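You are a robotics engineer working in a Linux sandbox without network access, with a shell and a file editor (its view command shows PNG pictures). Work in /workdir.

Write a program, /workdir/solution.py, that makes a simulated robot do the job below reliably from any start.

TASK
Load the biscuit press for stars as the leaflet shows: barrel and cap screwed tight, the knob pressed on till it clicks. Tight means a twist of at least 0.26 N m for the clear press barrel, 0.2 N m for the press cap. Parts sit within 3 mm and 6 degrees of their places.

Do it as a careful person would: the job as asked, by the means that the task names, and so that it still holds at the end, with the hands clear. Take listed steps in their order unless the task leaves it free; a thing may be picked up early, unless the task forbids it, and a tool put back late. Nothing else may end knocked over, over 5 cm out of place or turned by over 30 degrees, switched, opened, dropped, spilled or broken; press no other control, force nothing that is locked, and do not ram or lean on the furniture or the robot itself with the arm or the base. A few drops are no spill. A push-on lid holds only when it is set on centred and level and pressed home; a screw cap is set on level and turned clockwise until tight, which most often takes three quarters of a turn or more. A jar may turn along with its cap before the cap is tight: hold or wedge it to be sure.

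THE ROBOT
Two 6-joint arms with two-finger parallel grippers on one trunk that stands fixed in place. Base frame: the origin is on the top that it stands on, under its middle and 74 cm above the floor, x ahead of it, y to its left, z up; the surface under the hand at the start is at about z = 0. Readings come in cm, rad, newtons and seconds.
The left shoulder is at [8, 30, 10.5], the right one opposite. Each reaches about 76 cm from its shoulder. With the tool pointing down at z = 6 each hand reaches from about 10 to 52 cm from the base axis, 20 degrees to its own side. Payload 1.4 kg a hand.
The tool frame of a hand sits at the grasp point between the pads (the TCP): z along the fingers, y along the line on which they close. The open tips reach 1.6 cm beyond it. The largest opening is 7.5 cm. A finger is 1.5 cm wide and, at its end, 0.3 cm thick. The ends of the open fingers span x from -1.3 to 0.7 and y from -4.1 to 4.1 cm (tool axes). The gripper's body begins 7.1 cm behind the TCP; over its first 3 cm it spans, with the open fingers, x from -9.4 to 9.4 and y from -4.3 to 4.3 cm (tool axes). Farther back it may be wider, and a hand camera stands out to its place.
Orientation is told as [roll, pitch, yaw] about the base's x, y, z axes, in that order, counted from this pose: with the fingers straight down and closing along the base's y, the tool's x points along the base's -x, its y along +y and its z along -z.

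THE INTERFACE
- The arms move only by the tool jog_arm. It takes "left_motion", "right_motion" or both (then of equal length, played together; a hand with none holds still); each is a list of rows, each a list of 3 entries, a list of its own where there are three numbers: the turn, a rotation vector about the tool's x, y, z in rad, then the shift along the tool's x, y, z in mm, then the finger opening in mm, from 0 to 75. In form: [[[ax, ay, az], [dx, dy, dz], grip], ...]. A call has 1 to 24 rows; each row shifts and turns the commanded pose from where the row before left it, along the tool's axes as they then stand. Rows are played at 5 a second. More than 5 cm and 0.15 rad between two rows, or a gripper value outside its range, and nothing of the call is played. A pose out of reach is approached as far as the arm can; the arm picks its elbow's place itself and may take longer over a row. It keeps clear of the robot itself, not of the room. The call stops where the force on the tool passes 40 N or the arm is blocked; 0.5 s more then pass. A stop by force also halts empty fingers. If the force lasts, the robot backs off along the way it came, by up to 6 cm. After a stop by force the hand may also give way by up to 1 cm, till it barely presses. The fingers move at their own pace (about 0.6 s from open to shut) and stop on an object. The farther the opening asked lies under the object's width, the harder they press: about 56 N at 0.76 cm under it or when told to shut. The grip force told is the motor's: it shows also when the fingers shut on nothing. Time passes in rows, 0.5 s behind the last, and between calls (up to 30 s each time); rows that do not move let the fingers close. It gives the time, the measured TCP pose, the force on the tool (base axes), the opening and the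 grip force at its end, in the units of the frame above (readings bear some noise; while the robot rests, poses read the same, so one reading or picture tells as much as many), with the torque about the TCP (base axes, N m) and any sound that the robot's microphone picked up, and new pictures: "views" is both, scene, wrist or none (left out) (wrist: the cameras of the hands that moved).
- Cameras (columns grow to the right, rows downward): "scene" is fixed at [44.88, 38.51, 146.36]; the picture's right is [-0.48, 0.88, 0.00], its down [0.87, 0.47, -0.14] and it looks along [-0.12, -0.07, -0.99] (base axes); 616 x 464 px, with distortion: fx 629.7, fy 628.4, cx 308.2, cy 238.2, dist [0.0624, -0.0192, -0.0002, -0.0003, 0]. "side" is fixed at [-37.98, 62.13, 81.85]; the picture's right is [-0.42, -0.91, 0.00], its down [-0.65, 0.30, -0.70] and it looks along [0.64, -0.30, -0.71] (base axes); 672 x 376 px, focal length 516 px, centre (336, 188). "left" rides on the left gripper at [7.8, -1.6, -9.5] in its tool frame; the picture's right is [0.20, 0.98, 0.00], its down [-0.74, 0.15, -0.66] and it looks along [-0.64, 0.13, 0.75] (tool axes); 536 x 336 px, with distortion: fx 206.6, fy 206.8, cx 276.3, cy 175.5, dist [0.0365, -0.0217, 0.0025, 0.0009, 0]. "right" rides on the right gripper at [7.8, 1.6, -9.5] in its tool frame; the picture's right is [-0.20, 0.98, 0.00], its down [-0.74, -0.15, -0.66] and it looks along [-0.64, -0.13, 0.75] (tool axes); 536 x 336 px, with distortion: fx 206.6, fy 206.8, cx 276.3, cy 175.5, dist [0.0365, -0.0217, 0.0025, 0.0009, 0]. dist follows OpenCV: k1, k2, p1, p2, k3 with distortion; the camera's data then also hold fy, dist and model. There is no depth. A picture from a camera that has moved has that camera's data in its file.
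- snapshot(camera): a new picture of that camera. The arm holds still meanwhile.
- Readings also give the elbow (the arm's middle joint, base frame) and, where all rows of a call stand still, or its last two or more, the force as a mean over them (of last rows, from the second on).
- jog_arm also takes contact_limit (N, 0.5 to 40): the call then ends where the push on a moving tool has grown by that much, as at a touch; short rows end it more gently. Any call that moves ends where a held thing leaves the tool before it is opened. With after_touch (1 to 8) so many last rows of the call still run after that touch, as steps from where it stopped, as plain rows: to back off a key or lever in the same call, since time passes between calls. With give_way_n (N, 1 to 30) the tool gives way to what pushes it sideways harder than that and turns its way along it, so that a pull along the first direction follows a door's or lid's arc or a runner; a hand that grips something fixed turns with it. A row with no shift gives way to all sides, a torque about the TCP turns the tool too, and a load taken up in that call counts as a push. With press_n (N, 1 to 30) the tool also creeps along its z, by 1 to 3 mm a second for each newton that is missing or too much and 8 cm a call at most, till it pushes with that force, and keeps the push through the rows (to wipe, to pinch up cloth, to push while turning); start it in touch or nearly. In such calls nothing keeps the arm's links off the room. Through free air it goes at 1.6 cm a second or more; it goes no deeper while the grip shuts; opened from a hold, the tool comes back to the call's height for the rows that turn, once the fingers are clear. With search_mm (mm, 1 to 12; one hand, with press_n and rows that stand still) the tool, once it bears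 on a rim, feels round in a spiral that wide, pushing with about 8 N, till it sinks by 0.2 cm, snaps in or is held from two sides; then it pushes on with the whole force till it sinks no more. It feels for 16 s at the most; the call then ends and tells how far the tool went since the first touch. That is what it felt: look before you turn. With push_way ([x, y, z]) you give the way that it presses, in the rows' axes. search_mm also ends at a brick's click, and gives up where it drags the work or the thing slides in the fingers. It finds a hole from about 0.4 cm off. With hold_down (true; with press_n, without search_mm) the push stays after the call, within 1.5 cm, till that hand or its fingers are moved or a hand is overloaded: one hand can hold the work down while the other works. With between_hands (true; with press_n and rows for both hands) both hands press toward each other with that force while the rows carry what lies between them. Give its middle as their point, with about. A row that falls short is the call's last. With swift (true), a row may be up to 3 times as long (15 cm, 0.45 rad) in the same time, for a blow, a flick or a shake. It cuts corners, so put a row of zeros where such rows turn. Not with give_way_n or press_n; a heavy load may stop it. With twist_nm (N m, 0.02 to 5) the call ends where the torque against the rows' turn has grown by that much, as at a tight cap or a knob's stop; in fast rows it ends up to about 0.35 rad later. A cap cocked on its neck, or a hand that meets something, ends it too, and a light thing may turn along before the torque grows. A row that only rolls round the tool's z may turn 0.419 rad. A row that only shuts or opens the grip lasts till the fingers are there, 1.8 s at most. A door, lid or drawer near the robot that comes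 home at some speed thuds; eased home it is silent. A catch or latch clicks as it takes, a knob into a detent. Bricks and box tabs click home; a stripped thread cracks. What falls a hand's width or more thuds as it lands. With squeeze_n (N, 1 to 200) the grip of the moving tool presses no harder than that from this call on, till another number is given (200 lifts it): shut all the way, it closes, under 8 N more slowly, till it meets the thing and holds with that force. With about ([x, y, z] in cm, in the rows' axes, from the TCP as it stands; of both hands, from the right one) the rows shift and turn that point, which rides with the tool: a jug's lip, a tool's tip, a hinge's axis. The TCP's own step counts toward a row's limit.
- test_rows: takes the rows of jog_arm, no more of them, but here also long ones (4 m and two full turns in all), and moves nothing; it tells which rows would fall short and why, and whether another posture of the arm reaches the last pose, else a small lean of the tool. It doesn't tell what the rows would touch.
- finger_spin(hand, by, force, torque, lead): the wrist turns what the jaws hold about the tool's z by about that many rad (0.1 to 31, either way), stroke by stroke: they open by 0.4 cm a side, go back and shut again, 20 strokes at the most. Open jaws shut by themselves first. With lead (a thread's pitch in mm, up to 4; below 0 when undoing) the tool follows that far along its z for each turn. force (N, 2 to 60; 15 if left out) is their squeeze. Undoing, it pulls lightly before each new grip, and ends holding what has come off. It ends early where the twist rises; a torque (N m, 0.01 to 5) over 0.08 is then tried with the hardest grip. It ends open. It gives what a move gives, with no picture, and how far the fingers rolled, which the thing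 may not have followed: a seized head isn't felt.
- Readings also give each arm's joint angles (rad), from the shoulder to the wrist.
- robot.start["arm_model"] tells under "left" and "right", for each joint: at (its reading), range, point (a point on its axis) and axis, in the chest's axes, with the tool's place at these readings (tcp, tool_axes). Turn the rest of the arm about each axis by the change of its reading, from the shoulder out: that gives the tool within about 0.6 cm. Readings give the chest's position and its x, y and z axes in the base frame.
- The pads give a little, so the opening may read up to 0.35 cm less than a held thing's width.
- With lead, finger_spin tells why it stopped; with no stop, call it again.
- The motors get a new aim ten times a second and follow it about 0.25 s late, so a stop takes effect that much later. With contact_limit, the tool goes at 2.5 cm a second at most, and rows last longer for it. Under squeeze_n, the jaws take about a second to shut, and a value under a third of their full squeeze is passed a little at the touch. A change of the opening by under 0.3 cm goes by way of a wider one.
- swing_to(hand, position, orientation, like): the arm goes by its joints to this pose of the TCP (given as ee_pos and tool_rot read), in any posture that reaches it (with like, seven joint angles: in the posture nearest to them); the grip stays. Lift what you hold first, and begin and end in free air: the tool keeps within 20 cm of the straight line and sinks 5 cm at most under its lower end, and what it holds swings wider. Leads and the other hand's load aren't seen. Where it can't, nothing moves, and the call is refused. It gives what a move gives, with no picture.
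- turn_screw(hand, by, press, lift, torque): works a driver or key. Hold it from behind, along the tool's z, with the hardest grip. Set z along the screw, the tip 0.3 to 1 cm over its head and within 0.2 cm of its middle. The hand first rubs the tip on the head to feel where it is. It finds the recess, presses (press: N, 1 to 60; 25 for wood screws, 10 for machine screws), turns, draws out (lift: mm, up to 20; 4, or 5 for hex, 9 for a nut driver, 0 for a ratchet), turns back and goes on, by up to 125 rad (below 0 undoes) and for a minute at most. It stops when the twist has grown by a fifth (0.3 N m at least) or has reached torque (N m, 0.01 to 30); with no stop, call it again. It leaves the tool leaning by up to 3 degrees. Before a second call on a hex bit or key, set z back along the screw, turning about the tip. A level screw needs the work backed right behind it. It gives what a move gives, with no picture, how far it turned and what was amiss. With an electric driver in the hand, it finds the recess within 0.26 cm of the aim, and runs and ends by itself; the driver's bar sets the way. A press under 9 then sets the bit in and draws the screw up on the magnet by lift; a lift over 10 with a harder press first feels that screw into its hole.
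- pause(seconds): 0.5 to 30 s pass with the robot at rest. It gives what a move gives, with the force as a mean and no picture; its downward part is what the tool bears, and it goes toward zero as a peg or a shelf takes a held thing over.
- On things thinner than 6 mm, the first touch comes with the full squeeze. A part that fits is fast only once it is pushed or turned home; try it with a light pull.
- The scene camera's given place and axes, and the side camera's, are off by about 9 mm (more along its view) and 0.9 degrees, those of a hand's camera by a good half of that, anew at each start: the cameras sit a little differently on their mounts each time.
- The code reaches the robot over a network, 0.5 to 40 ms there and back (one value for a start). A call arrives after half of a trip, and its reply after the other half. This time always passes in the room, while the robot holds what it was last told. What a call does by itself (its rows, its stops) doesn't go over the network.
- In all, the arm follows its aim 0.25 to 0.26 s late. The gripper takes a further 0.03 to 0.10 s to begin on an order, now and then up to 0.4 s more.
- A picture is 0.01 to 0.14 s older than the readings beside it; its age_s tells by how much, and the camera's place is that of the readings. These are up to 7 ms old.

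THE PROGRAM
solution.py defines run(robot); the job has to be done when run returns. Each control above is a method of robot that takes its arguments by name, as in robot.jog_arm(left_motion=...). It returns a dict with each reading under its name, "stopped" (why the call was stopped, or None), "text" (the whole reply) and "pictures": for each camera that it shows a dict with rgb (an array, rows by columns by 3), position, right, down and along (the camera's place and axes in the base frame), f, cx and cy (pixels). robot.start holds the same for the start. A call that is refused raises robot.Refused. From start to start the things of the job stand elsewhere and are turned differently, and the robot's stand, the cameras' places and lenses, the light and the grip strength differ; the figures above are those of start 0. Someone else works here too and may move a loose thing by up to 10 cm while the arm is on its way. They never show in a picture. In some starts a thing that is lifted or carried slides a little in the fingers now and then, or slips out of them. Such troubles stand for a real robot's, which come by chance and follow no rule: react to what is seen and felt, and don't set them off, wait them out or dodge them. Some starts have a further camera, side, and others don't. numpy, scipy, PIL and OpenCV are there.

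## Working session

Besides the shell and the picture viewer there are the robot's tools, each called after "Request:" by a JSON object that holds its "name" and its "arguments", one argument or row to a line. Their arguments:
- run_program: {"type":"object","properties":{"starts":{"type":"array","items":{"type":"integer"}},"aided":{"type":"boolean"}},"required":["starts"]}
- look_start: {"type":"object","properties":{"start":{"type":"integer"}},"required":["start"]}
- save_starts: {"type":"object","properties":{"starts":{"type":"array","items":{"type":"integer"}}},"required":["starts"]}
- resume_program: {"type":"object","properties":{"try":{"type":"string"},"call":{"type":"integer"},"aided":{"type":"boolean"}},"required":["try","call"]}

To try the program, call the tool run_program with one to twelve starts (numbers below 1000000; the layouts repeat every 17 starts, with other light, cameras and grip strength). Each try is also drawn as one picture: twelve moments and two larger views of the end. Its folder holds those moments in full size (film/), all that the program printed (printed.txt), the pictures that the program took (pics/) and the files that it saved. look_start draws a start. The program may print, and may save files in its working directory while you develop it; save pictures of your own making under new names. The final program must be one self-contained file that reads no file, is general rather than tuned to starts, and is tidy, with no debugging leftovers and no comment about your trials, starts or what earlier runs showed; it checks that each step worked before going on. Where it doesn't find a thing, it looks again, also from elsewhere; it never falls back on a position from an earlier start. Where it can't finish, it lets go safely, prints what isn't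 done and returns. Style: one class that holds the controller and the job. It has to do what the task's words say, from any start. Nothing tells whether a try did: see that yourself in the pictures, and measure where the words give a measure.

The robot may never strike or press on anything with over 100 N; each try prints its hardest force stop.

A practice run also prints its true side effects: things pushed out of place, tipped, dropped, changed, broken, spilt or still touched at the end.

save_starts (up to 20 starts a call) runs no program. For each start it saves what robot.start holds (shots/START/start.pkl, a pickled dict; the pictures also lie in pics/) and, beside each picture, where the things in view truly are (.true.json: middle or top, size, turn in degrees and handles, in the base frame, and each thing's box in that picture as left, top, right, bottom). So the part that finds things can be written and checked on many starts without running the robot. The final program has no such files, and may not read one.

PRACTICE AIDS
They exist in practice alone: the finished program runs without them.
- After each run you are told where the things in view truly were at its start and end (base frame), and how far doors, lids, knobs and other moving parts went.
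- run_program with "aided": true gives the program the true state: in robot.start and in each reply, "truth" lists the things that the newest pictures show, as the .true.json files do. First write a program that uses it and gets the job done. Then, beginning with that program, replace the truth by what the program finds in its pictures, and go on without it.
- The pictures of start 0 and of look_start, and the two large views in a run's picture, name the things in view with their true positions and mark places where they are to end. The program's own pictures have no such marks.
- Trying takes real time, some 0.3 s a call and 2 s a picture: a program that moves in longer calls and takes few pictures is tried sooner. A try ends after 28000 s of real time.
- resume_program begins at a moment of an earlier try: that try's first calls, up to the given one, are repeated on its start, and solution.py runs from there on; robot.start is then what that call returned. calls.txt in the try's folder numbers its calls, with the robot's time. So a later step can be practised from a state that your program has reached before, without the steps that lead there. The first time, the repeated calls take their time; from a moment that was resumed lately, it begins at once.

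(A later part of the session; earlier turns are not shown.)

```bash
cd /workdir; sed -n 251,480p src/d_skills.py
```

```text
        """A place on the table within easy reach and far from everything else: the part's own if that is nearly as good."""
        places = self.base + revolve(np.arange(21, 33)[:, None], 0, np.arange(-50, 16, 2) * DEG).reshape(-1, 3)
        places = np.vstack([self.middle(part) * [1, 1, 0], places])
        loose = [other for other in self.known() if other.parent is None and other is not part]
        gaps = [self.to_room(places + Z * 0.5) + 1] + [self.to_part(other, places + Z * 0.5) for other in loose]
        # The elbow comes low on the way to a far part.
        ways = [self.middle(other) - self.base for other in loose if other.name in GRIPS]
        gaps += [np.abs(np.cross(places - self.base, unit(way))[:, 2]) - 5 for way in ways if norm(way) > 57]
        merit = (-np.exp(-(np.array(gaps) - 6) / 3).sum(0) - 0.01 * (norm(places - self.base) - 27) ** 2
                 - 0.5 * np.maximum(places[:, 1] - 32, 0))
        merit[0] += slack
        return places[merit.argmax()]

    # ------------------------------------------------------------------ fitting one part to another

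    def creep_over(self, place, point):
        """Creep till the shoulder alone would lower a point of the held part's axis to a place."""
        for count in range(4):
            if self.settle(apply(self.grasped(), Z[None] * point)[0], place(), height=False) and count:
                break
            self.look()
        self.note('lined')

    def lower(self, place, point):
        turns = self.trim(apply(self.grasped(), Z[None] * point)[0], place)
        self.shift(turns * [0, 1, 0, 0, 0, 0], pace=0.25)

    def hover(self, target, heading, level):
        """Hold the part level a little above the pose in which its lower end is at a level over the target's top."""
        self.glide(self.bring(self.top(target) + (level + 1.1) * Z, heading), look=True)
        self.expect(target, in_view=True)
        self.expect(self.held, in_view=True)
        joints = self.reach(self.bring(self.top(target) + level * Z, heading))[0]
        self.shift(joints - self.joints - [0, 0.45 / (norm(self.top(target)[:2] - self.base[:2]) - 2), 0, 0, 0, 0], pace=1)

    def approach(self, part, target):
        """Fetch a part to just beyond the target's top, where the camera sees them both. Returns its heading."""
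        self.take(part, self.top(target))
        heading, planned = self.station(self.top(target), skip=self.mounted()), self.top(target)
        if heading is None:
            raise Failed(f'no room to fit the {part.name}')
        self.doubt(self.parts['foot'], 0.2 * STANDING)
        self.travel(self.reach(self.bring(planned + revolve(3, 2.5, heading), heading))[0])
        self.note('aside')
        self.expect(target)
        self.expect(part)
        if norm(self.top(target) - planned) > 2:
            raise Failed('the press has been moved')
        return heading

    def depth(self, target):
        """How far the held part's lower end is under the target's top."""
        return self.top(target)[2] - self.where(self.held)[2, 3]

    def insert(self, target, heading, inset, depth):
        """Mate the held part with the target's top. They meet when the part is down by `inset`."""
        for attempt in range(5):
            self.hover(target, heading, -inset)
            self.creep_over(lambda: self.top(target), inset)
            self.lower(self.top(target) - 0.3 * Z, inset)
            self.glide(self.bring(self.top(target) - (inset + depth + 0.5) * Z, heading), pace=0.4, look=True)
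            self.note(f'down {self.depth(target):.2f}')
            if self.depth(target) > inset + depth - 0.1:
                return
        raise Failed(f'the {self.held.name} does not fit on the {target.name}')

    def leave(self):
        """Let the held part go to its seat, and draw back."""
        part, foot = self.held, self.parts['foot']
        self.release(pose(Z * SEATS[part.name]), [0.1, 0.1, 0.15, 2 * DEG, 2 * DEG, 0], 'foot')
        self.doubt(foot, 0.2 * STANDING)
        self.rise(max(self.hull(foot)[:, 2].max() + 2.5 - self.tool()[2, 3], 3))
        self.note('left', part.name)

    def seated(self, part):
        """Whether the last picture shows a part level in its seat."""
        local = inverse(self.where(self.parts['foot'])) @ self.where(part)
        return (self.view.shown.get(part.name, 0) > SURE and local[2, 2] > np.cos(6 * DEG)
                and abs(local[2, 3] - SEATS[part.name]) < 0.3)

    def above_tips(self):
        """How far the held part's lower end is over the fingertips."""
        return self.where(self.held)[2, 3] - apply(self.tool(), TIPS)[:, 2].min()

    def grip_in_place(self, part):
        """Bring the fingers round a part that is on the press already."""
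        plan = self.plan_pick(part, GRIPS[part.name][3])
        if not plan:
            raise Failed(f'no room to grip the {part.name}')
        self.reach_for(part, *plan)
        return plan

    def bear(self, push):
        """Push straight down with so many newtons."""
        self.push, self.bias = push, np.zeros(6)
        self.play([self.joints], pace=0.8)

    # ------------------------------------------------------------------ screwing

    def arc(self, centre, angle):
        """Joint angles that turn the tool about the upright through a point, as far as it can, and how far that is."""
        angles = np.linspace(0, angle, 2 + int(abs(angle) / 0.1))
        goals = pose(centre, turn(angles[:, None] * Z)) @ pose(-centre) @ self.tool()
        path, room = self.solve(goals, self.joints)
        gap = self.clearance(path, skip=self.mounted())
        count = np.cumprod((room > np.clip(room[0] - 0.002, 0, 0.06)) & (gap > min(gap[0] - 0.01, 1)))[1:].sum()
        return path[1:count + 1], abs(angles[count])

    def heading(self):
        return np.arctan2(-self.tool()[1, 0], -self.tool()[0, 0])

    def regrip(self, part):
        """Open the fingers, turn back anticlockwise and grip the part again."""
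        height, _, _, tilts = GRIPS[part.name]
        self.fingers(7.5, look=True)
        self.play(self.arc(self.middle(part), 4.2)[0], look=True)
        self.expect(part)
        goal = pose(self.where(part)[:3, 3], turn(Z * self.heading())) @ self.grips(height, tilts[0])[0]
        self.glide(goal)
        self.settle(PAD, apply(goal, PAD[None])[0], fine=0.003)
        self.shut(part)

    def screw(self, part, turns):
        """Turn the gripped part clockwise, pressing on it so that the foot stays put."""
        for stroke in range(14):
            path, angle = self.arc(apply(self.tool(), PAD[None])[0], -min(2 * np.pi * turns, 4.2))
            self.bear(12)
            self.play(path)
            self.note(f'turned {angle:.1f}')
            self.bear(0)
            turns, part.turns = turns - angle / (2 * np.pi), part.turns + angle / (2 * np.pi)
            self.doubt(self.parts['foot'], 0.4 * STANDING)
            self.assume(part, pose(Z * (SEATS[part.name] + PITCH * max(TURNS - part.turns, 0))), [0.03, 0.03, 0.1, 0, 0, 0], 'foot')
            if turns < 0.02:
                return
            self.regrip(part)
        raise Failed(f'no room to turn the {part.name}')

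    def twist(self):
        """The twist on the held press, as the mean of what the two arms feel."""
        placed, felt = self.where(self.held), []
        for side in ('left', 'right'):
            lever = (self.reply[side + '_ee_pos'] - placed[:3, 3]) / 100
            felt.append(placed[:3, 2] @ (self.reply[side + '_wrist_torque'] + np.cross(lever, self.reply[side + '_ft_force'])))
        return (felt[0] - felt[1]) / 2

    def lift_press(self, part):
        """Lift the press by the gripped part, and see that the foot comes with it."""
        foot = self.parts['foot']
        self.look()
        standing, tilt = self.where(foot), np.arccos(-self.tool()[2, 2]) / DEG
        spin = pose(axes=standing[:3, :3].T @ turn(Z * self.heading()))
        self.shut_on(foot, spin, self.grips(self.handle(foot)[0], tilt)[0])
        self.rise(2.5)
        self.note('lifted', part.name)
        if self.view.shown.get('foot', 1) < SEEN:
            self.assume(part, inverse(self.tool()) @ self.where(part), 0.3 * SLIDING, 'hand', PAD)
            self.assume(foot, standing, 0.3 * STANDING)
            self.held, part.width, part.turns = part, self.width, 0
            raise Failed(f'the thread of the {part.name} has not taken')

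    def tighten(self):
        """Twist the held press while the other hand holds its foot. Returns whether it got tight."""
        foot = self.parts['foot']
        self.travel(self.reach(nudge(np.array(MEETING)) @ pose(axes=turn(10 * DEG * Z)) @ inverse(self.grasped()))[0])
        self.note('there')
        self.expect(foot)
        self.other.hold(self.where(foot))
        self.play()
        placed, start, zero, twists = self.where(foot), self.tool(), self.twist(), [0, 0]
        for angle in np.arange(0.04, 1.3, 0.04):
            joints, room = self.solve(pose(placed[:3, 3], turn(-angle * placed[:3, 2])) @ pose(-placed[:3, 3]) @ start, self.joints)
            if room < 0.02 or self.play([joints]):
                break
            twists.append(self.twist() - zero)
            if np.mean(twists[-2:]) > TIGHT:
                break
        self.note(f'twists {np.round(twists[2:], 2)}')
        self.other.withdraw()
        self.doubt(foot, SLIDING)
        self.look()
        self.note('twisted')
        return np.mean(twists[-2:]) > TIGHT

    def get_ready(self, leaflet):
        """For the right arm: rise with shut fingers, swerving towards the wall as far as the leaflet demands."""
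        self.look(self.robot.start)
        self.fingers(1)
        edge = apply(leaflet, np.array([[-10, 0, 32.5], [10, 0, 32.5]]))[:, 1].min()
        for swerve in (np.clip((self.base[1] + 8 - edge) / 3.6, 0, 1), 0.5):
            if not any(self.play([joints * [swerve, 1, 1, 1, 1, 1]], 2, look=True) for joints in RISING):
                self.play([WAITING], 4.5)
                self.fingers(7.5, look=True)
                self.surveying = False
                return
        raise Failed('the right arm was held up')

    def hold(self, placed):
        """For the right arm: come over the leaflet and grip the foot, which is near a pose."""
        foot = self.parts['foot']
        self.assume(foot, placed, [0.4, 0.4, 0.4, DEG, DEG, DEG])
        self.assume(self.parts['barrel'], pose(Z * SEATS['barrel']), np.zeros(6), 'foot')
        towards = inverse(placed)[:3, :3] @ revolve(1, 0, 75 * DEG)
        grip = pose(axes=turn(Z * np.arctan2(towards[1], towards[0]))) @ self.grips(2.2, 80)[0]

        def goal(short):
            return self.solve(self.where(foot) @ grip @ pose(-short * Z), np.r_[1.15, WAITING[1:]])[0]

        self.retreat = [np.r_[goal(9)[0], WAITING[1:]], WAITING]
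        self.play([self.retreat[0], goal(9)], 4.5, look=True)
        self.retreat.insert(0, self.joints)
        for short in (7, 4, 0):
            self.expect(foot, in_view=True)
            self.play([goal(short)], 1.5, look=short > 0)
        self.fingers(0, squeeze_n=60)
        self.note('holding')
        if abs(self.width - GRIPS['foot'][1]) > 0.35:
            raise Failed('the right hand did not get hold of the foot')

    def withdraw(self):
        """For the right arm: let go and return to where it waits."""
        if self.retreat:
            self.fingers(7.5)
            self.play(self.retreat, 3.5)
            self.retreat = []
```

```bash
cd /workdir; cat src/e_job.py; cat tools/shim.py; cat /tmp/sub.py
```

```text
    # ------------------------------------------------------------------ the steps of the leaflet

    def stand_foot(self, foot, slack=0.3):
        """See that the foot stands upright where there is room to work on it."""
        place = self.free_place(foot, slack)
        if self.held is foot or norm(place - self.where(foot)[:3, 3]) > 0.5:
            self.take(foot, place)
            self.put(place)

    def lay_in(self, part):
        """Drop a flat part into the foot, from as low as the fingertips allow."""
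        foot = self.parts['foot']
        if part.parent == 'foot':
            self.flatten(part)
        else:
            heading = self.approach(part, foot)
            self.hover(foot, heading, self.above_tips() + 0.22)
            level = self.above_tips() + 0.22
            self.creep_over(lambda: self.top(foot) + level * Z, 0)
            self.lower(self.top(foot) + level * Z, 0)
            self.settle(self.grasped()[:3, 3], self.top(foot) + level * Z, fine=0.0025, height=False)
            self.leave()
        if not self.seated(part):
            raise Failed(f'the {part.name} does not lie flat in the foot')

    def flatten(self, part):
        """Push a flat part that has caught on the foot's rim inward, with the fingertips just above the rim."""
        foot = self.parts['foot']
        lean, grips = self.where(part)[:3, 2], self.grips(foot.height + 1.1, (0, 8, 16))
        across = np.arctan2(lean[1], lean[0]) + np.array([[-1], [1]]) * np.pi / 2
        spins = pose(axes=self.where(foot)[:3, :3].T @ turn(across * Z))
        index = self.best(*self.rate(self.where(foot) @ spins[:, None] @ grips, 1.5, opening=7.5, straddled=foot))
        if not index:
            raise Failed(f'no room to push the {part.name} in')
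        self.reach_for(foot, spins[index[0]], grips[index[1]])
        self.fingers(5.05)
        self.fingers(6.5)
        self.assume(part, pose(Z * SEATS[part.name]), [0.1, 0.1, 0.15, 2 * DEG, 2 * DEG, 0], 'foot')
        self.rise(3)

    def screw_on(self, part):
        """Set a part on its thread, screw it down on the table and tighten it between the hands."""
        foot, rod = self.parts['foot'], self.parts['plunger']
        if part.parent == 'foot':
            self.grip_in_place(part)
            self.shut(part)
        else:
            heading = self.approach(part, rod if part.name == 'cap' else foot)
            if part.name == 'cap':
                self.insert(rod, heading, 1.4, 0.6)
            self.insert(self.parts['barrel'] if part.name == 'cap' else foot, heading, 0, 0.2 + 0.2 * (part.name == 'cap'))
            self.held, part.turns = None, 0
            self.assume(part, pose(Z * (SEATS[part.name] + TURNS * PITCH)), [0.05, 0.05, 0.1, 0, 0, 0], 'foot')
        self.checkpoint(part.name + '_on')
        self.screw(part, max(TURNS + 0.15 - part.turns, 0.5))
        self.checkpoint(part.name + '_screwed')
        self.lift_press(part)
        tight = self.tighten()
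        self.put(self.free_place(foot))
        if not tight:
            raise Failed(f'the {part.name} is not tight')

    def slide_in(self, part):
        """Lower a part into the barrel, or over the rod, as far as the fingers can follow it."""
        if part.parent == 'foot':
            return
        target = self.parts['plunger' if part.name == 'sleeve' else 'barrel']
        heading = self.approach(part, target)
        self.insert(target, heading, 0, 0.6)
        level = SEATS[part.name] + 0.1
        if part.name == 'dough':
            level = max(level, self.top(target)[2] + 0.4 + self.above_tips())
        self.glide(self.bring(self.top(target) * [1, 1, 0] + level * Z, heading), pace=0.6, look=True)
        self.note('in')
        if self.where(part)[2, 3] > level + 0.8:
            raise Failed(f'the {part.name} is stuck')
        self.leave()

    def press_on(self, knob):
        """Set the knob on the rod and push, harder and harder, till it clicks."""
        rod = self.parts['plunger']
        if knob.parent == 'foot':
            self.shut_on(knob, *self.grip_in_place(knob))
        else:
            self.insert(rod, self.approach(knob, rod), 0, 0.6)
        for push in (8, 14, 20, 26, 32):
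            if not self.clicked:
                self.bear(push)
        self.note(f'pushed {self.push} {self.clicked}')
        self.bear(0)
        self.leave()
        if not self.clicked:
            raise Failed('the knob has not clicked')

    # ------------------------------------------------------------------ the job

    def recover(self, part):
        """After a mishap: get the hands free of the press, and see anew where it and the part in work are."""
        foot = self.parts['foot']
        self.other.withdraw()
        if self.push:
            self.bear(0)
        if not self.held:
            self.fingers(max(self.opening, self.width + 1.6))
        lowest = apply(self.tool(), self.load() if self.held else TIPS)[:, 2].min()
        close = norm((self.tool()[:3, 3] - self.middle(foot))[:2]) < 8 and self.held is not foot
        self.rise(max(max(12, close * self.hull(foot)[:, 2].max()) + 1.5 - lowest, 0.5))
        if self.held is foot:
            return
        views = self.locate(foot, [self.view])
        if self.root(part) not in (foot, self.held) or part.parent == 'foot' and part.height < 1:
            self.locate(part, views)

    def attempt(self, step, part):
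        """Carry out a step, trying again after mishaps."""
        self.busy = part
        for tries in range(6):
            try:
                if tries:
                    self.recover(part)
                    self.stand_foot(self.parts['foot'], slack=1.2)
                return step(part)
            except (Failed, self.robot.Refused) as trouble:
                self.note(f'FAILED {trouble}')
                if tries == 5 or isinstance(trouble, Missing):
                    raise Failed(str(trouble)) from trouble

    def stand_back(self):
        """Set down whatever is still held, and take the hands away."""
        self.push = 0
        self.other.withdraw()
        if self.held:
            self.put(self.free_place(self.held))
        self.fingers(7.5)
        self.rise(3)

    def steps(self):
        return [('foot', self.stand_foot), ('star disc', self.lay_in), ('ring', self.lay_in), ('barrel', self.screw_on),
                ('dough', self.slide_in), ('plunger', self.slide_in), ('cap', self.screw_on), ('sleeve', self.slide_in),
                ('knob', self.press_on)]

    def work(self):
        steps = self.steps()
        try:
            self.survey()
            self.other.get_ready(self.leaflet)
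            while steps:
                name, step = steps[0]
                self.checkpoint(name)
                self.attempt(step, self.parts[name])
                steps.pop(0)
            print('The press is loaded for stars.')
        except (Failed, self.robot.Refused) as trouble:
            print(f'Stopped because {trouble}. Not done: ' + ', '.join(name for name, _ in steps) + '.')
        try:
            self.stand_back()
        except (Failed, self.robot.Refused) as trouble:
            print(f'Could not stand back because {trouble}.')


def run(robot):
    BiscuitPress(robot).work()


# ===================================================================== development shim
import pickle, time, traceback
NAMES={'press foot':'foot','star disc':'star disc','sealing ring':'ring','clear press barrel':'barrel','roll of chilled dough':'dough','plunger':'plunger','press cap':'cap','brass stop sleeve':'sleeve','palm knob':'knob','ribbon disc':'ribbon disc','clover disc':'clover disc'}
np.set_printoptions(precision=2,suppress=True,linewidth=200)
class Logged:
    def __init__(s,robot):
        s.r=robot; s.start=robot.start; s.Refused=robot.Refused; s.log=[]; s.truth={}; s.fresh=set(); s.keep('start',{},robot.start); s.n=0
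    def keep(s,name,kw,o):
        d=dict(o); d['call']=name; d['kw']=kw; s.log.append(d)
        if o.get('pictures'):
            s.fresh=set()
            for t in o.get('truth') or []: s.truth[NAMES.get(t['name'],t['name'])]=t; s.fresh.add(NAMES.get(t['name'],t['name']))
    def __getattr__(s,name):
        def f(**kw):
            o=getattr(s.r,name)(**kw); s.keep(name,kw,o); s.n+=1; return o
        return f
class Dev(BiscuitPress):
    def __init__(s,robot,side='left'):
        s.seeded=set(); s.watch=['foot']
        if len(robot.start.get('pictures') or {})<3: robot.start=pickle.load(open('/workdir/shots/1/start.pkl','rb'))
        super().__init__(robot,side)
    def say(s,*a):
        with open('dev.txt','a') as f: print(*[x.replace('np.float64','') if isinstance(x,str) else x for x in a],file=f)
    def tested(s,text):
        if 'every row is in reach' not in text: s.say('   test_rows:',text[:300])
    def look(s,reply=None):
        if SEED and s.side=='left': s.seed()
        super().look(reply); v=s.view
        s.robot.log[-1]['snap']=dict(state=s.state.copy(),parts={p.name:(p.rest,p.parent) for p in s.known()},side=s.side,joints=v.joints,width=v.width,shown=v.shown,matched=[n for n,e in v.shown.items() if e>SEEN])
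    def seed(s):
        for n,t in s.robot.truth.items():
            if n in s.seeded: continue
            s.seeded.add(n); c=np.array(t['centre'])
            if n in s.parts and t['tilt']==0: s.assume(s.parts[n],pose([*c[:2],t['foot_top_z'][0]]),0.4*STANDING)
            if n=='disc rest': s.rest=pose([*c[:2],0],turn(Z*t['yaw']*DEG))
            if n=='leaflet': s.leaflet=pose([*c[:2],0],turn(Z*(t['yaw']+180)*DEG))@pose([0,9.65,0],turn(X*35.5*DEG))
    def note(s,tag,*names):
        o=s.reply; r1=lambda v,n=1:'['+' '.join(f'{x:.{n}f}' for x in v)+']'
        if tag.startswith('find'): return s.say(f'[{s.robot.n}] {tag}',s.robot.truth.get(tag[5:].split(' 0.')[0],{}).get('centre'))
        line=f"[{s.robot.n}] {tag} F={r1(o[s.side+'_ft_force'],0)} w={s.width}"
        ex=[l for l in o['text'].split('\n') if not l.startswith(('left','right','chest','time_s','pictures','truth','stops so far'))]
        if ex: line+=' '+str(ex)
        if s.robot.log[-1].get('pictures') and s.view:
            for n in dict.fromkeys([*names,*([s.held.name] if s.held else []),*getattr(s,'watch',())]):
                p=s.parts[n]
                if n in s.robot.fresh and p.rest is not None:
                    t=s.robot.truth[n]; W=s.where(p); c=apply(W,Z[None]*p.height/2)[0]; sh=s.view.shown.get(n)
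                    line+=f" | {n[:4]} {r1(t['centre'])} t{t['tilt']} d{r1(c-t['centre'],2)} t{np.arccos(min(1,W[2,2]))/DEG:.1f}"+(f" ev{sh:.2f}" if sh is not None else '')
        s.say(line+(' R' if s.side=='right' else ''))
    def checkpoint(s,tag):
        f=lambda x:{k:v for k,v in x.__dict__.items() if k not in('robot','view','other')}
        pickle.dump((f(s),f(s.other),s.robot.truth),open(f'ck_{tag.replace(" ","_")}.pkl','wb')); s.say(f'== {tag} after call {s.robot.n} t={s.reply["time_s"]}')
    def restore(s,path):
        d,o,tr=pickle.load(open(path,'rb')); s.__dict__.update(d); s.other.__dict__.update(o); s.robot.truth={**tr,**s.robot.truth}
def run(robot):
    r=Logged(robot); d=Dev(r)
    try: experiment(d)
    except Exception: d.say(traceback.format_exc()); print(traceback.format_exc()[-300:])
    finally: pickle.dump(r.log,open('log.pkl','wb'))
def sub(f,a,b,n=1):
    s=open('/workdir/src/'+f).read(); assert s.count(a)==n,(f,a,s.count(a)); open('/workdir/src/'+f,'w').write(s.replace(a,b))
```

```bash
cd /workdir; cat src/b_vision.py
```

```text
    # ------------------------------------------------------------------ the parts

    @staticmethod
    def make_part(name, slot):
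        """Sample a part's section: its rims, its sides, its skin and a map of where it is solid."""
        colour, sections = PARTS[name]
        radius, height = (max(corner[k] for section in sections for corner in section) for k in (0, 1))
        solid = np.zeros((int(height * 50) + 10, int(radius * 50) + 10), np.uint8)
        rims, sides, skin, drums = [], [], [], []
        for section in sections:
            corners = np.array([corner[:2] for corner in section], float)
            along = np.roll(corners, -1, 0) - corners
            normals = unit(along)[:, ::-1] * [1, -1]
            filled = np.where(corners[:, :1] == 0, corners - [0.1, 0], corners)
            cv2.fillPoly(solid, [np.int32(np.round((filled * 50 + 4) * 16))], 1, shift=4)
            for i, corner in enumerate(corners):
                count = max(20, int(corner[0] * 28)) if corner[0] else 0
                rims += [(*corner, (k + 0.5) * 2 * np.pi / count, *normals[i - 1], *normals[i], len(section[i]) == 2)
                         for k in range(count)]
                if along[i, 1] > 0 and corner[0] > 0:
                    drums.append((max(corner[0], corner[0] + along[i, 0]), corner[1], corner[1] + along[i, 1]))
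                count = int(norm(along[i]) / 0.22)
                for k in range(count):
                    r, z = corner + along[i] * (k + 0.5) / count
                    if r and len(section) + i > 2:
                        sides.append((r, z, *normals[i]))
                        skin += [(r, z, (len(skin) + j) * 2.4, *normals[i]) for j in range(int(r * 6))]
        skin = np.array(skin)[np.linspace(0, len(skin) - 1, 120).astype(int)]
        first = len(ARM_SPREAD) + 6 * slot
        return Record(name=name, colour=colour, radius=radius, height=height, rims=np.array(rims).T,
                      sides=np.array(sides).T, skin=skin.T, solid=cv2.erode(solid, np.ones((3, 3))) > 0,
                      drums=drums, slot=slice(first, first + 6), rest=None, parent=None, turns=0)

    def known(self):
        return [part for part in self.parts.values() if part.rest is not None]

    def where(self, part, joints=None, state=None):
        """A part's pose: z along its axis, the origin in the middle of its lower end."""
        state = self.state if state is None else state
        return self.frame_of(part.parent, joints, state) @ nudge(state[..., part.slot]) @ part.rest

    def middle(self, part):
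        return apply(self.where(part), Z[None] * part.height / 2)[0]

    def top(self, part):
        return apply(self.where(part), Z[None] * part.height)[0]

    def frame_of(self, parent, joints=None, state=None):
        if parent == 'hand':
            return self.tool(joints, state)
        return self.where(self.parts[parent], joints, state) if parent else np.eye(4)

    def assume(self, part, local, spread, parent=None, pivot=None):
        """Take a part to be at a pose in its parent's frame, give or take a shift and a turn about the pivot."""
        pivot = local[:3, 3] if pivot is None else np.array(pivot, float)
        part.parent, part.rest = parent, pose(-pivot) @ local
        self.state[part.slot] = [*pivot, 0, 0, 0]
        self.covariance[part.slot] = self.covariance[:, part.slot] = 0
        self.doubt(part, spread)

    def doubt(self, part, spread):
        self.covariance[part.slot, part.slot] += np.diag(np.square(spread))

    @staticmethod
    def blocks(part, points, eye):
        """Whether the part lies on the way from each point to the eye, all in the part's frame."""
        ways, middle, size = unit(eye - points), Z * part.height / 2, np.hypot(part.radius, part.height / 2)
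        nearest = ((middle - points) * ways).sum(1)
        close = (norm(points + nearest[:, None] * ways - middle) < size) & (nearest > -size)
        steps = np.maximum(nearest[close, None] - size, 0.07) + np.arange(0, 2 * size, 0.1)
        trail = points[close, None] + steps[..., None] * ways[close, None]
        cells = np.int32(np.stack([trail[..., 2], np.hypot(trail[..., 0], trail[..., 1])], -1) * 50 + 4.5)
        cells = np.clip(cells, 0, np.array(part.solid.shape) - 1)
        close[close] = part.solid[cells[..., 0], cells[..., 1]].any(1)
        return close

    def outline(self, part, eye):
        """Points on the part's edges, their directions, and points on its skin, as seen from the eye."""
        out, bearing = np.hypot(eye[0], eye[1]), np.arctan2(eye[1], eye[0])

        def faces(r, z, angle, nr, nz):
            return nr * (out * np.cos(angle) - r) + nz * (eye[2] - z) > 0

        r, z, angle = part.rims[:3]
        before, after = faces(r, z, angle, *part.rims[3:5]), faces(r, z, angle, *part.rims[5:7])
        shown = (before != after) | (before & (part.rims[7] > 0))
        points = [revolve(r, z, bearing + angle)[shown]]
        along = [revolve(1, 0, bearing + angle + np.pi / 2)[shown]]
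        r, z, nr, nz = part.sides
        cosine = (nr * r + nz * (z - eye[2])) / (nr * out + 1e-9)
        shown = np.abs(cosine) < 1
        for side in (1, -1):
            angle = bearing + side * np.arccos(cosine[shown])
            points.append(revolve(r[shown], z[shown], angle))
            along.append(revolve(-nz[shown], nr[shown], angle))
        r, z, angle = part.skin[:3]
        skin = revolve(r, z, bearing + angle)[faces(*part.skin)]
        points, along = np.vstack(points), np.vstack(along)
        shown = ~self.blocks(part, points, eye)
        return points[shown], along[shown], skin[~self.blocks(part, skin, eye)]

    # ------------------------------------------------------------------ pictures

    def project(self, points):
        """Pixels of points in the camera's frame."""
        flat = points[..., :2] / np.maximum(points[..., 2:], 0.1)
        r2 = np.minimum(flat[..., :1] ** 2 + flat[..., 1:] ** 2, 3)
        k1, k2, p1, p2, k3 = self.distortion
        gain = 1 + r2 * (k1 + r2 * (k2 + r2 * k3)) + 2 * np.clip(flat @ [p2, p1], -1, 1)[..., None]
        return (flat * gain + r2 * [p2, p1]) * self.focal + self.centre

    def develop(self, picture):
        """Prepare a picture of the hand camera: its colours, and the direction of its edges, sharp and blurred."""
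        image = cv2.GaussianBlur(picture['rgb'].astype(np.float32), (0, 0), 0.7)
        dx, dy = (cv2.Sobel(image, -1, k, 1 - k, scale=0.125) for k in (1, 0))
        xx, xy, yy = (dx * dx).sum(2), (dx * dy).sum(2), (dy * dy).sum(2)
        grain = np.dstack([xx - yy, 2 * xy]) / (xx + yy + 40)[..., None]
        crest = (xx + yy) / (cv2.dilate(xx + yy, np.ones((3, 3))) + 1e-3)
        view = Record(joints=self.joints, width=self.width, image=image, grain=grain * np.minimum(1.25 * crest, 1)[..., None],
                      soft=cv2.GaussianBlur(grain, (0, 0), 2) * 1.5)
        self.mask_hand(view)
        return view

    def mask_hand(self, view):
        """Mark the pixels that the hand leaves free."""
        free = np.zeros(view.image.shape[:2], np.uint8)
        free[2:, 2:-2] = 1
        seen = inverse(self.mount @ nudge(self.state[MOUNT]))
        for side in (1, -1):
            corners = self.project(apply(seen, (np.array(FINGER_BULK) + Y * view.width / 2) * [1, side, 1]))
            cv2.fillConvexPoly(free, cv2.convexHull(np.int32(np.round(corners))), 0)
        free[int(self.project(apply(seen, np.array([[0.7, 0, -5.6]])))[0, 1]):] = 0
        view.free = cv2.erode(free, np.ones((5, 5))) > 0

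    @staticmethod
    def unmasked(view, pixels):
        cells = np.int32(np.clip(pixels + 0.5, 0, np.array(view.free.shape[::-1]) - 1))
        return view.free[cells[..., 1], cells[..., 0]]

    def sight(self, part, seen, view, others=()):
        """What a view should show of a part whose pose in the camera's frame is `seen`, in that frame."""
        points, along, skin = self.outline(part, inverse(seen)[:3, 3])
        stride = max(1, int(norm(seen[:3, 3]) / 18), len(points) // 200)
        points, along, skin = apply(seen, points[::stride]), along[::stride] @ seen[:3, :3].T, apply(seen, skin)
        both = np.vstack([points, skin])
        shown = self.unmasked(view, self.project(both))
        for other, placed in others:
            if other is not part and shown.any():
                back = inverse(placed)
                shown[shown] = ~self.blocks(other, apply(back, both[shown]), back[:3, 3])
        shown, skin = shown[:len(points)], skin[shown[len(points):]]
        return Record(points=points[shown], normals=self.normals(points[shown], along[shown]), skin=skin, colour=part.colour,
                      share=shown.mean() if shown.sum() >= 8 else 0, middle=apply(seen, Z[None] * part.height / 2)[0],
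                      gain=1.3 if part is self.held and part.colour == 'white' else 1)

    def normals(self, points, along):
        return unit(self.project(points + 0.01 * along) - self.project(points))[:, ::-1] * [1, -1]

    def finger_sight(self, view, seen):
        """The same for the fingers, given the tool's pose in the camera's frame."""
        points = np.vstack([np.linspace(a, b, count) for a, b, count in FINGER_EDGES]) + Y * view.width / 2
        along = np.vstack([[np.subtract(b, a)] * count for a, b, count in FINGER_EDGES])
        points = apply(seen, np.vstack([points, points * [1, -1, 1]]))
        along = np.vstack([along, along * [1, -1, 1]]) @ seen[:3, :3].T
        return Record(points=points, normals=self.normals(points, along), skin=points[:0], share=1, middle=seen[:3, 3], gain=1)

    @staticmethod
    def coloured(values, colour):
        """How well pixel values fit a colour, from 0 to 1."""
        r, g, b = np.moveaxis(values + 8, -1, 0)
        margin = {'red': lambda: (r - np.maximum(g, b)) / r - 0.15,
                  'yellow': lambda: np.minimum((g - b) / r - 0.06, np.minimum(g / r - 0.55, 1.08 - g / r)),
                  'green': lambda: np.minimum((g - r) / g - 0.12, (g - b) / g - 0.03),
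                  'blue': lambda: np.minimum((b - r) / b - 0.18, (b - g) / b - 0.05),
                  'black': lambda: (150 - values.max(-1)) / 400,
                  'white': lambda: np.minimum(np.minimum(r, b) / 255 - 0.35, 0.3 - np.abs(r - b) / r),
                  'clear': lambda: np.minimum(g / 255 - 0.15, 0.4 - np.abs(r - b) / r)}[colour]()
        return np.clip(margin / 0.08, 0, 1)

    def evidence(self, view, sight, moves, soft=False):
        """How well a view bears out a sight, from 0 to 1, for each of some small moves about its middle."""
        def pixels(points, most):
            points = points[::1 + len(points) // most]
            return self.project(points + moves[:, None, :3] + np.cross(moves[:, None, 3:], points - sight.middle))

        nx, ny = sight.normals[::1 + len(sight.points) // 70].T
        grain = sample(view.soft if soft else view.grain, pixels(sight.points, 70))
        score = np.maximum((grain[..., 0] * (nx * nx - ny * ny) + grain[..., 1] * 2 * nx * ny).mean(1), 0)
        if len(sight.skin) > 3:
            score = score * self.coloured(sample(view.image, pixels(sight.skin, 24)), sight.colour).mean(1)
        return score * sight.gain

    def lock_on(self, view, sight, covariance):
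        """The likeliest move of a sight within its uncertainty, and the evidence for it."""
        values, vectors = np.linalg.eigh(covariance + np.diag([0.04] * 3 + [0] * 3) ** 2)
        root = vectors * np.sqrt(np.maximum(values, 0))
        shift = self.project(sight.points + root.T[:, None, :3] + np.cross(root.T[:, None, 3:], sight.points - sight.middle))
        blur = np.sqrt((norm(shift - self.project(sight.points)) ** 2).mean(1)) + 1e-6
        random, best, reach = np.random.default_rng(0), np.zeros((1, 6)), 1.5 * blur.max()
        while True:
            count = int(np.clip(30 * reach ** 2, 60, 2000))
            tries = best[np.arange(count) % len(best)] + random.normal(size=(count, 6)) * np.minimum(1.5, reach / blur)
            tries = np.vstack([best, tries])
            score = self.evidence(view, sight, tries @ root.T, soft=reach > 2.5)
            order = np.argsort(0.006 * (tries ** 2).sum(1) - score)
            if reach < 0.7:
                return root @ tries[order[0]], score[order[0]]
            best, reach = tries[order[:5]], min(reach / 2, 3)

    @staticmethod
    def find_edges(view, pixels, normals, reach):
        """Along each normal: how far off the likeliest edge is, and its contrast (above 0 if it brightens)."""
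        steps = np.arange(-reach - 0.75, reach + 0.8, 0.25)
        lines = pixels[:, None] + steps[:, None] * normals[:, None]
        profile = sum(sample(view.image, lines + k * normals[:, None, ::-1] * [1, -1]) for k in (-1, 0, 1)) / 3
        slope = profile[:, 4:] - profile[:, :-4]
        contrast, steps = norm(slope), steps[2:-2]
        peaks = (contrast[:, 1:-1] >= contrast[:, :-2]) & (contrast[:, 1:-1] > contrast[:, 2:])
        merit = peaks * np.sqrt(contrast[:, 1:-1]) * np.exp(-(steps[1:-1] / reach) ** 2)
        row, at = np.arange(len(pixels)), merit.argmax(1) + 1
        a, b, c = contrast[row, at - 1], contrast[row, at], contrast[row, at + 1]
        offset = steps[at] + 0.125 * (a - c) / np.minimum(a - 2 * b + c, -1e-3)
        found = merit.max(1) > 0
        return offset * found, b * np.sign(slope[row, at].sum(1)) * found

    # ------------------------------------------------------------------ the filter

    def predict(self, view, state, name):
        """The sight of a part, or of the fingers, and how it moves with the state."""
        states = state + 1e-5 * np.eye(len(state) + 1, len(state), -1)
        back, part = inverse(self.camera(view.joints, states)), self.parts.get(name)
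        if part:
            seen = back @ self.where(part, view.joints, states)
            others = [(other, back[0] @ self.where(other, view.joints, state)) for other in self.known()]
            squeezed = view.width / (2 * part.radius) if part is self.held and name == 'dough' else 1
            sight = self.sight(part, seen[0] * [1, squeezed, 1, 1], view, others)
        else:
            seen = back @ self.tool(view.joints, states)
            sight = self.finger_sight(view, seen[0])
        seen = seen @ pose(apply(inverse(seen[0]), sight.middle[None])[0])
        sight.rates = change(seen[0], seen[1:]).T / 1e-5
        return sight

    def measure(self, view, sight, reach, move):
        """The information matrix and vector that the edges near a moved sight give about a change of the state."""
        arms = sight.points - sight.middle
        points = sight.points + move[:3] + np.cross(move[3:], arms)
        pixels = self.project(points)
        offset, contrast = self.find_edges(view, pixels, sight.normals, reach)
        pull = np.stack([((self.project(points + 1e-3 * e) - pixels) * sight.normals).sum(1) for e in (X, Y, Z)], 1) / 1e-3
        rows = np.c_[pull, np.cross(arms, pull), np.sign(contrast)]     # the last column: bright sides bloom
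        weight = contrast ** 2 / (contrast ** 2 + 150) / (1 + (offset / (0.4 * reach)) ** 2) / 0.7 ** 2
        weight *= min(1, 120 / (weight.sum() + 1e-9))
        h, g = rows.T @ (rows * weight[:, None]), rows.T @ (weight * (offset + rows[:, :6] @ move))
        bloom = h[:6, 6] / (h[6, 6] + 1 / 0.25 ** 2)
        return sight.rates.T @ (h[:6, :6] - np.outer(bloom, h[6, :6])) @ sight.rates, sight.rates.T @ (g[:6] - bloom * g[6])

    def fuse(self, matrix, vector, around):
        """The state and covariance after a measurement that was taken around another state."""
        covariance = np.linalg.solve(np.eye(len(around)) + self.covariance @ matrix, self.covariance)
        covariance = (covariance + covariance.T) / 2
        return self.state + covariance @ (vector + matrix @ (around - self.state)), covariance

    def drift(self, moved):
        """The play in the joints changes as they move."""
        keep = np.ones(len(self.state))
        keep[PLAY] = np.exp(-np.abs(moved) / 0.03 - norm(moved) / 0.5)
        self.state[PLAY] -= self.lash
        self.state, self.covariance = self.state * keep, self.covariance * np.outer(keep, keep)
        self.covariance[PLAY, PLAY] += np.diag((1 - keep[PLAY] ** 2) * ARM_SPREAD[PLAY] ** 2)
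        self.lash = np.clip(self.lash - moved, -LASH, LASH)
        self.state[PLAY] += self.lash

    def root(self, part):
        """The part that a part moves with."""
        return self.parts.get(part.parent, part)

    def jump(self, part):
        """How far a part may slide in the fingers, or be pushed on the table, between two pictures."""
        return SLIDING if part.parent == 'hand' else 0.5 * STANDING + [0, 0, 0, 0, 0, 0.1 * (part.rest[2, 2] < 0.9)]

    def notice(self, view, name):
        """The evidence for a part in view. Its place is doubted if it is near and fits much better a little way off."""
        sight, part = self.predict(view, self.state, name), self.parts.get(name)
        if sight.share < 0.2:
            return None
        usual = sight.rates @ self.covariance @ sight.rates.T
        here = self.lock_on(view, sight, usual)[1]
        if not part or sight.share < 0.3 or norm(sight.middle) > 24 or (part.height < 1 and part.parent == 'foot'):
            return here
        part = self.root(part)
        rates = sight.rates[:, part.slot] * self.jump(part)
        there = self.lock_on(view, sight, usual + rates @ rates.T)[1]
        if there < max(SURE, here + 0.2):
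            return here
        self.doubt(part, self.jump(part))
        self.note(f'JUMP {name} {here:.2f} {there:.2f}')
        return there

    def match(self, view, name):
        """Update the filter by a part, or the fingers, if a view bears it out. Returns the evidence."""
        state, covariance, sight = self.state, self.covariance, self.predict(view, self.state, name)
        move, score = self.lock_on(view, sight, sight.rates @ covariance @ sight.rates.T) if sight.share else (None, 0)
        for reach in (2.5, 2, 1.5):
            if score > SEEN and sight.share:
                state, covariance = self.fuse(*self.measure(view, sight, reach, move), state)
                sight, move = self.predict(view, state, name), np.zeros(6)
        self.state, self.covariance = state, covariance
        return score

    def track(self, view, names):
        """Match all that is in a view. The plainest come first, as each match narrows the search for the next."""
        scores = {name: score for name in names if (score := self.notice(view, name)) is not None}
        view.shown = {name: self.match(view, name) for name in sorted(scores, key=scores.get, reverse=True)}
        self.mask_hand(view)

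    # ------------------------------------------------------------------ searching the pictures

    def lying(self, part):
        """A part's pose on its side, with all that is mounted on it: its top towards x, its middle over the origin."""
        rims = [part.rims[:2]] + [other.rims[:2] + [[0], [SEATS[other.name]]] for other in self.known()
                                  if other.parent == part.name]
        tilts, (r, z) = np.arange(55, 125, 0.25) * DEG, np.hstack(rims)[..., None]
        lowest = r * np.sin(tilts) - (z - part.height / 2) * np.cos(tilts)
        stable = (lowest.max(0) + (z.max() - part.height) / 2 * np.cos(tilts)).argmin()
        return pose(Z * lowest[:, stable].max(), turn(Y * tilts[stable])) @ pose(-Z * part.height / 2)

    @staticmethod
    def worth(sight):
        """How much a sight counts: less where it is far off or partly hidden."""
        return min(1, sight.share + 0.2) * min(1, (30 / norm(sight.middle)) ** 0.5)

    def scan(self, part, attitude, views, area):
        """For each place of the table's grid: how much the views suggest that the part is there in an attitude."""
        offsets = (TABLE[:CELL, :CELL] - TABLE[:CELL, :CELL].mean((0, 1))).reshape(-1, 3)
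        cells = np.argwhere(area.reshape(len(area) // CELL, CELL, -1, CELL).any((1, 3))) * CELL
        placed = pose(TABLE[cells[:, 0], cells[:, 1]] - offsets[0]) @ attitude
        total = np.zeros(area.shape)
        for view in views:
            back = inverse(self.camera(view.joints))
            moves = np.c_[offsets @ back[:3, :3].T, 0 * offsets]
            middles = apply(back @ placed, Z[None] * part.height / 2) + moves[:, :3]
            shown = self.unmasked(view, self.project(middles)) & (middles[..., 2] > 4) & (norm(middles) < FAR)
            scores, worths = np.zeros((2, *area.shape), np.float32)
            for k in np.flatnonzero(shown.any(1)):
                sight, (i, j) = self.sight(part, back @ placed[k], view), cells[k]
                if sight.share > 0.3:
                    scores[i:i + CELL, j:j + CELL].flat = self.evidence(view, sight, moves, soft=True)
                    worths[i:i + CELL, j:j + CELL].flat = self.worth(sight) * shown[k]
            total += worths * (0.7 * cv2.dilate(scores, np.ones((3, 3))) + 0.3 * scores - 0.22)
        return total * area

    def suppose(self, part, local, spread, views, parent=None):
        """How well the views bear out that a part is near a pose, and what would follow from it."""
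        before = self.state, self.covariance, part.rest, part.parent
        self.state, self.covariance = self.state.copy(), self.covariance.copy()
        self.assume(part, local, spread, parent, apply(local, Z[None] * part.height / 2)[0])
        sights = [(self.predict(view, self.state, part.name), view) for view in views]
        sights = [(self.worth(sight) ** 3, view) for sight, view in sights if sight.share > 0.3 and norm(sight.middle) < FAR]
        total = np.array([0, 0.1])
        for worth, view in sorted(sights, key=lambda pair: -pair[0])[:5]:
            self.drift(np.full(6, 0.5))
            score = self.match(view, part.name)
            self.doubt(part, np.multiply(spread, 0.5 * (score < SURE)))
            total += worth * np.array([score, 1])
        self.drift(np.full(6, 0.5))
        find = Record(score=total[0] / total[1], place=self.middle(part), belief=(self.state, self.covariance, part.rest, parent))
        self.state, self.covariance, part.rest, part.parent = before
        return find

    def candidates(self, part, attitudes, views, area):
        """The likeliest finds of a part in some attitudes. What lies on its side is tried both ways round."""
        maps, finds = np.array([self.scan(part, attitude, views, area) for attitude in attitudes]), []
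        least = 0.02
        for _ in range(6):
            if maps.max() > least:
                k, i, j = np.unravel_index(maps.argmax(), maps.shape)
                for attitude in attitudes[k % 12::12]:
                    spread = [0.8, 0.8, 0.02, 0, 0, 0.12 * (attitude[2, 2] < 0.9)]
                    finds.append(self.suppose(part, pose(TABLE[i, j]) @ attitude, spread, views))
                least = max(least, 0.4 * maps.max() * (finds[-1].score > SEEN))
                maps[:, norm(TABLE - TABLE[i, j]) < 2] = 0
        return finds

    def search(self, part, views, around=(0, 0, 0), within=99):
        """The best find of a part in the views: upright, in its seat or else lying."""
        near = (np.abs(norm(TABLE - self.base) - 39) < 31) & (norm(TABLE - np.multiply(around, [1, 1, 0])) < within)
        for other in self.known():
            if other is not part and other.parent is None:
                near &= self.to_part(other, TABLE + 0.2 * Z + self.where(other)[2, 3] * Z) > 0.7 * part.radius
        table = near & (self.to_room(TABLE + 0.5 * Z) > 0)
        finds = [Record(score=0)]
        if part.height < 1:
            finds += self.candidates(part, [pose(Z * REST)], views, table if self.rest is None else near & ~table)
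        if part.height > 1 or self.rest is not None:
            finds += self.candidates(part, [pose()], views, table)
        if part.name in SEATS and part is self.busy:
            spread = [0.15, 0.15, 0.4, 0.2, 0.2, 0] if part.height < 1 else [0.1, 0.1, 0.4, 0.02, 0.02, 0]
            finds.append(self.suppose(part, pose(Z * (SEATS[part.name] + 0.3)), spread, views, 'foot'))
        if part.height > 1 and max(find.score for find in finds) < SURE:
            finds += self.candidates(part, pose(axes=turn(np.arange(0, 360, 15)[:, None] * DEG * Z)) @ self.lying(part), views, table)
        return max(finds, key=lambda find: find.score)

    def find_leaflet(self, views):
        """Fit the leaflet's lower edge and sides. It leans back on the right of the parts, facing them."""
        edges = np.linspace([(-21, 0, 0), (-21, 0, 0), (21, 0, 0)], [(21, 0, 0), (-21, 0, 24), (21, 0, 24)], 14, axis=1)
        random, spread = np.random.default_rng(0), np.array([20, 10, 20 * DEG])
        tries = [38, -2, 0] + random.uniform(-1, 1, (12000, 3)) * spread
        for size in (0.06, 0.04, 0.02, 0.01, 0.005):
            frames = pose(tries * [1, 1, 0], turn(tries[:, 2:] * Z) @ turn(X * 35.5 * DEG))
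            scores = np.zeros(len(tries))
            for view in views:
                points = apply(inverse(self.camera(view.joints)) @ frames, edges.reshape(-1, 3)).reshape(-1, *edges.shape)
                pixels = self.project(points)
                dx, dy = np.moveaxis(unit(np.gradient(pixels, axis=2)), -1, 0)
                grain = sample(view.soft, pixels)
                shown = self.unmasked(view, pixels) & (points[..., 2] > 5)
                scores += (shown * (grain[..., 0] * (dy * dy - dx * dx) - grain[..., 1] * 2 * dx * dy)).sum((1, 2))
            best = tries[np.argsort(-scores)[:int(800 * size)]]
            tries = np.vstack([best, best[np.arange(1000) % len(best)] + random.normal(size=(1000, 3)) * size * spread])
        self.leaflet = frames[scores.argmax()]

    def find_rest(self):
        """The rest lies under the row of discs."""
        row = np.array([self.middle(part) * [1, 1, 0] for part in self.known() if part.height < 1])
        along = np.linalg.svd(row - row.mean(0))[2][0]
        self.rest = pose(row.mean(0), turn(Z * np.arctan2(along[1], along[0])))
```

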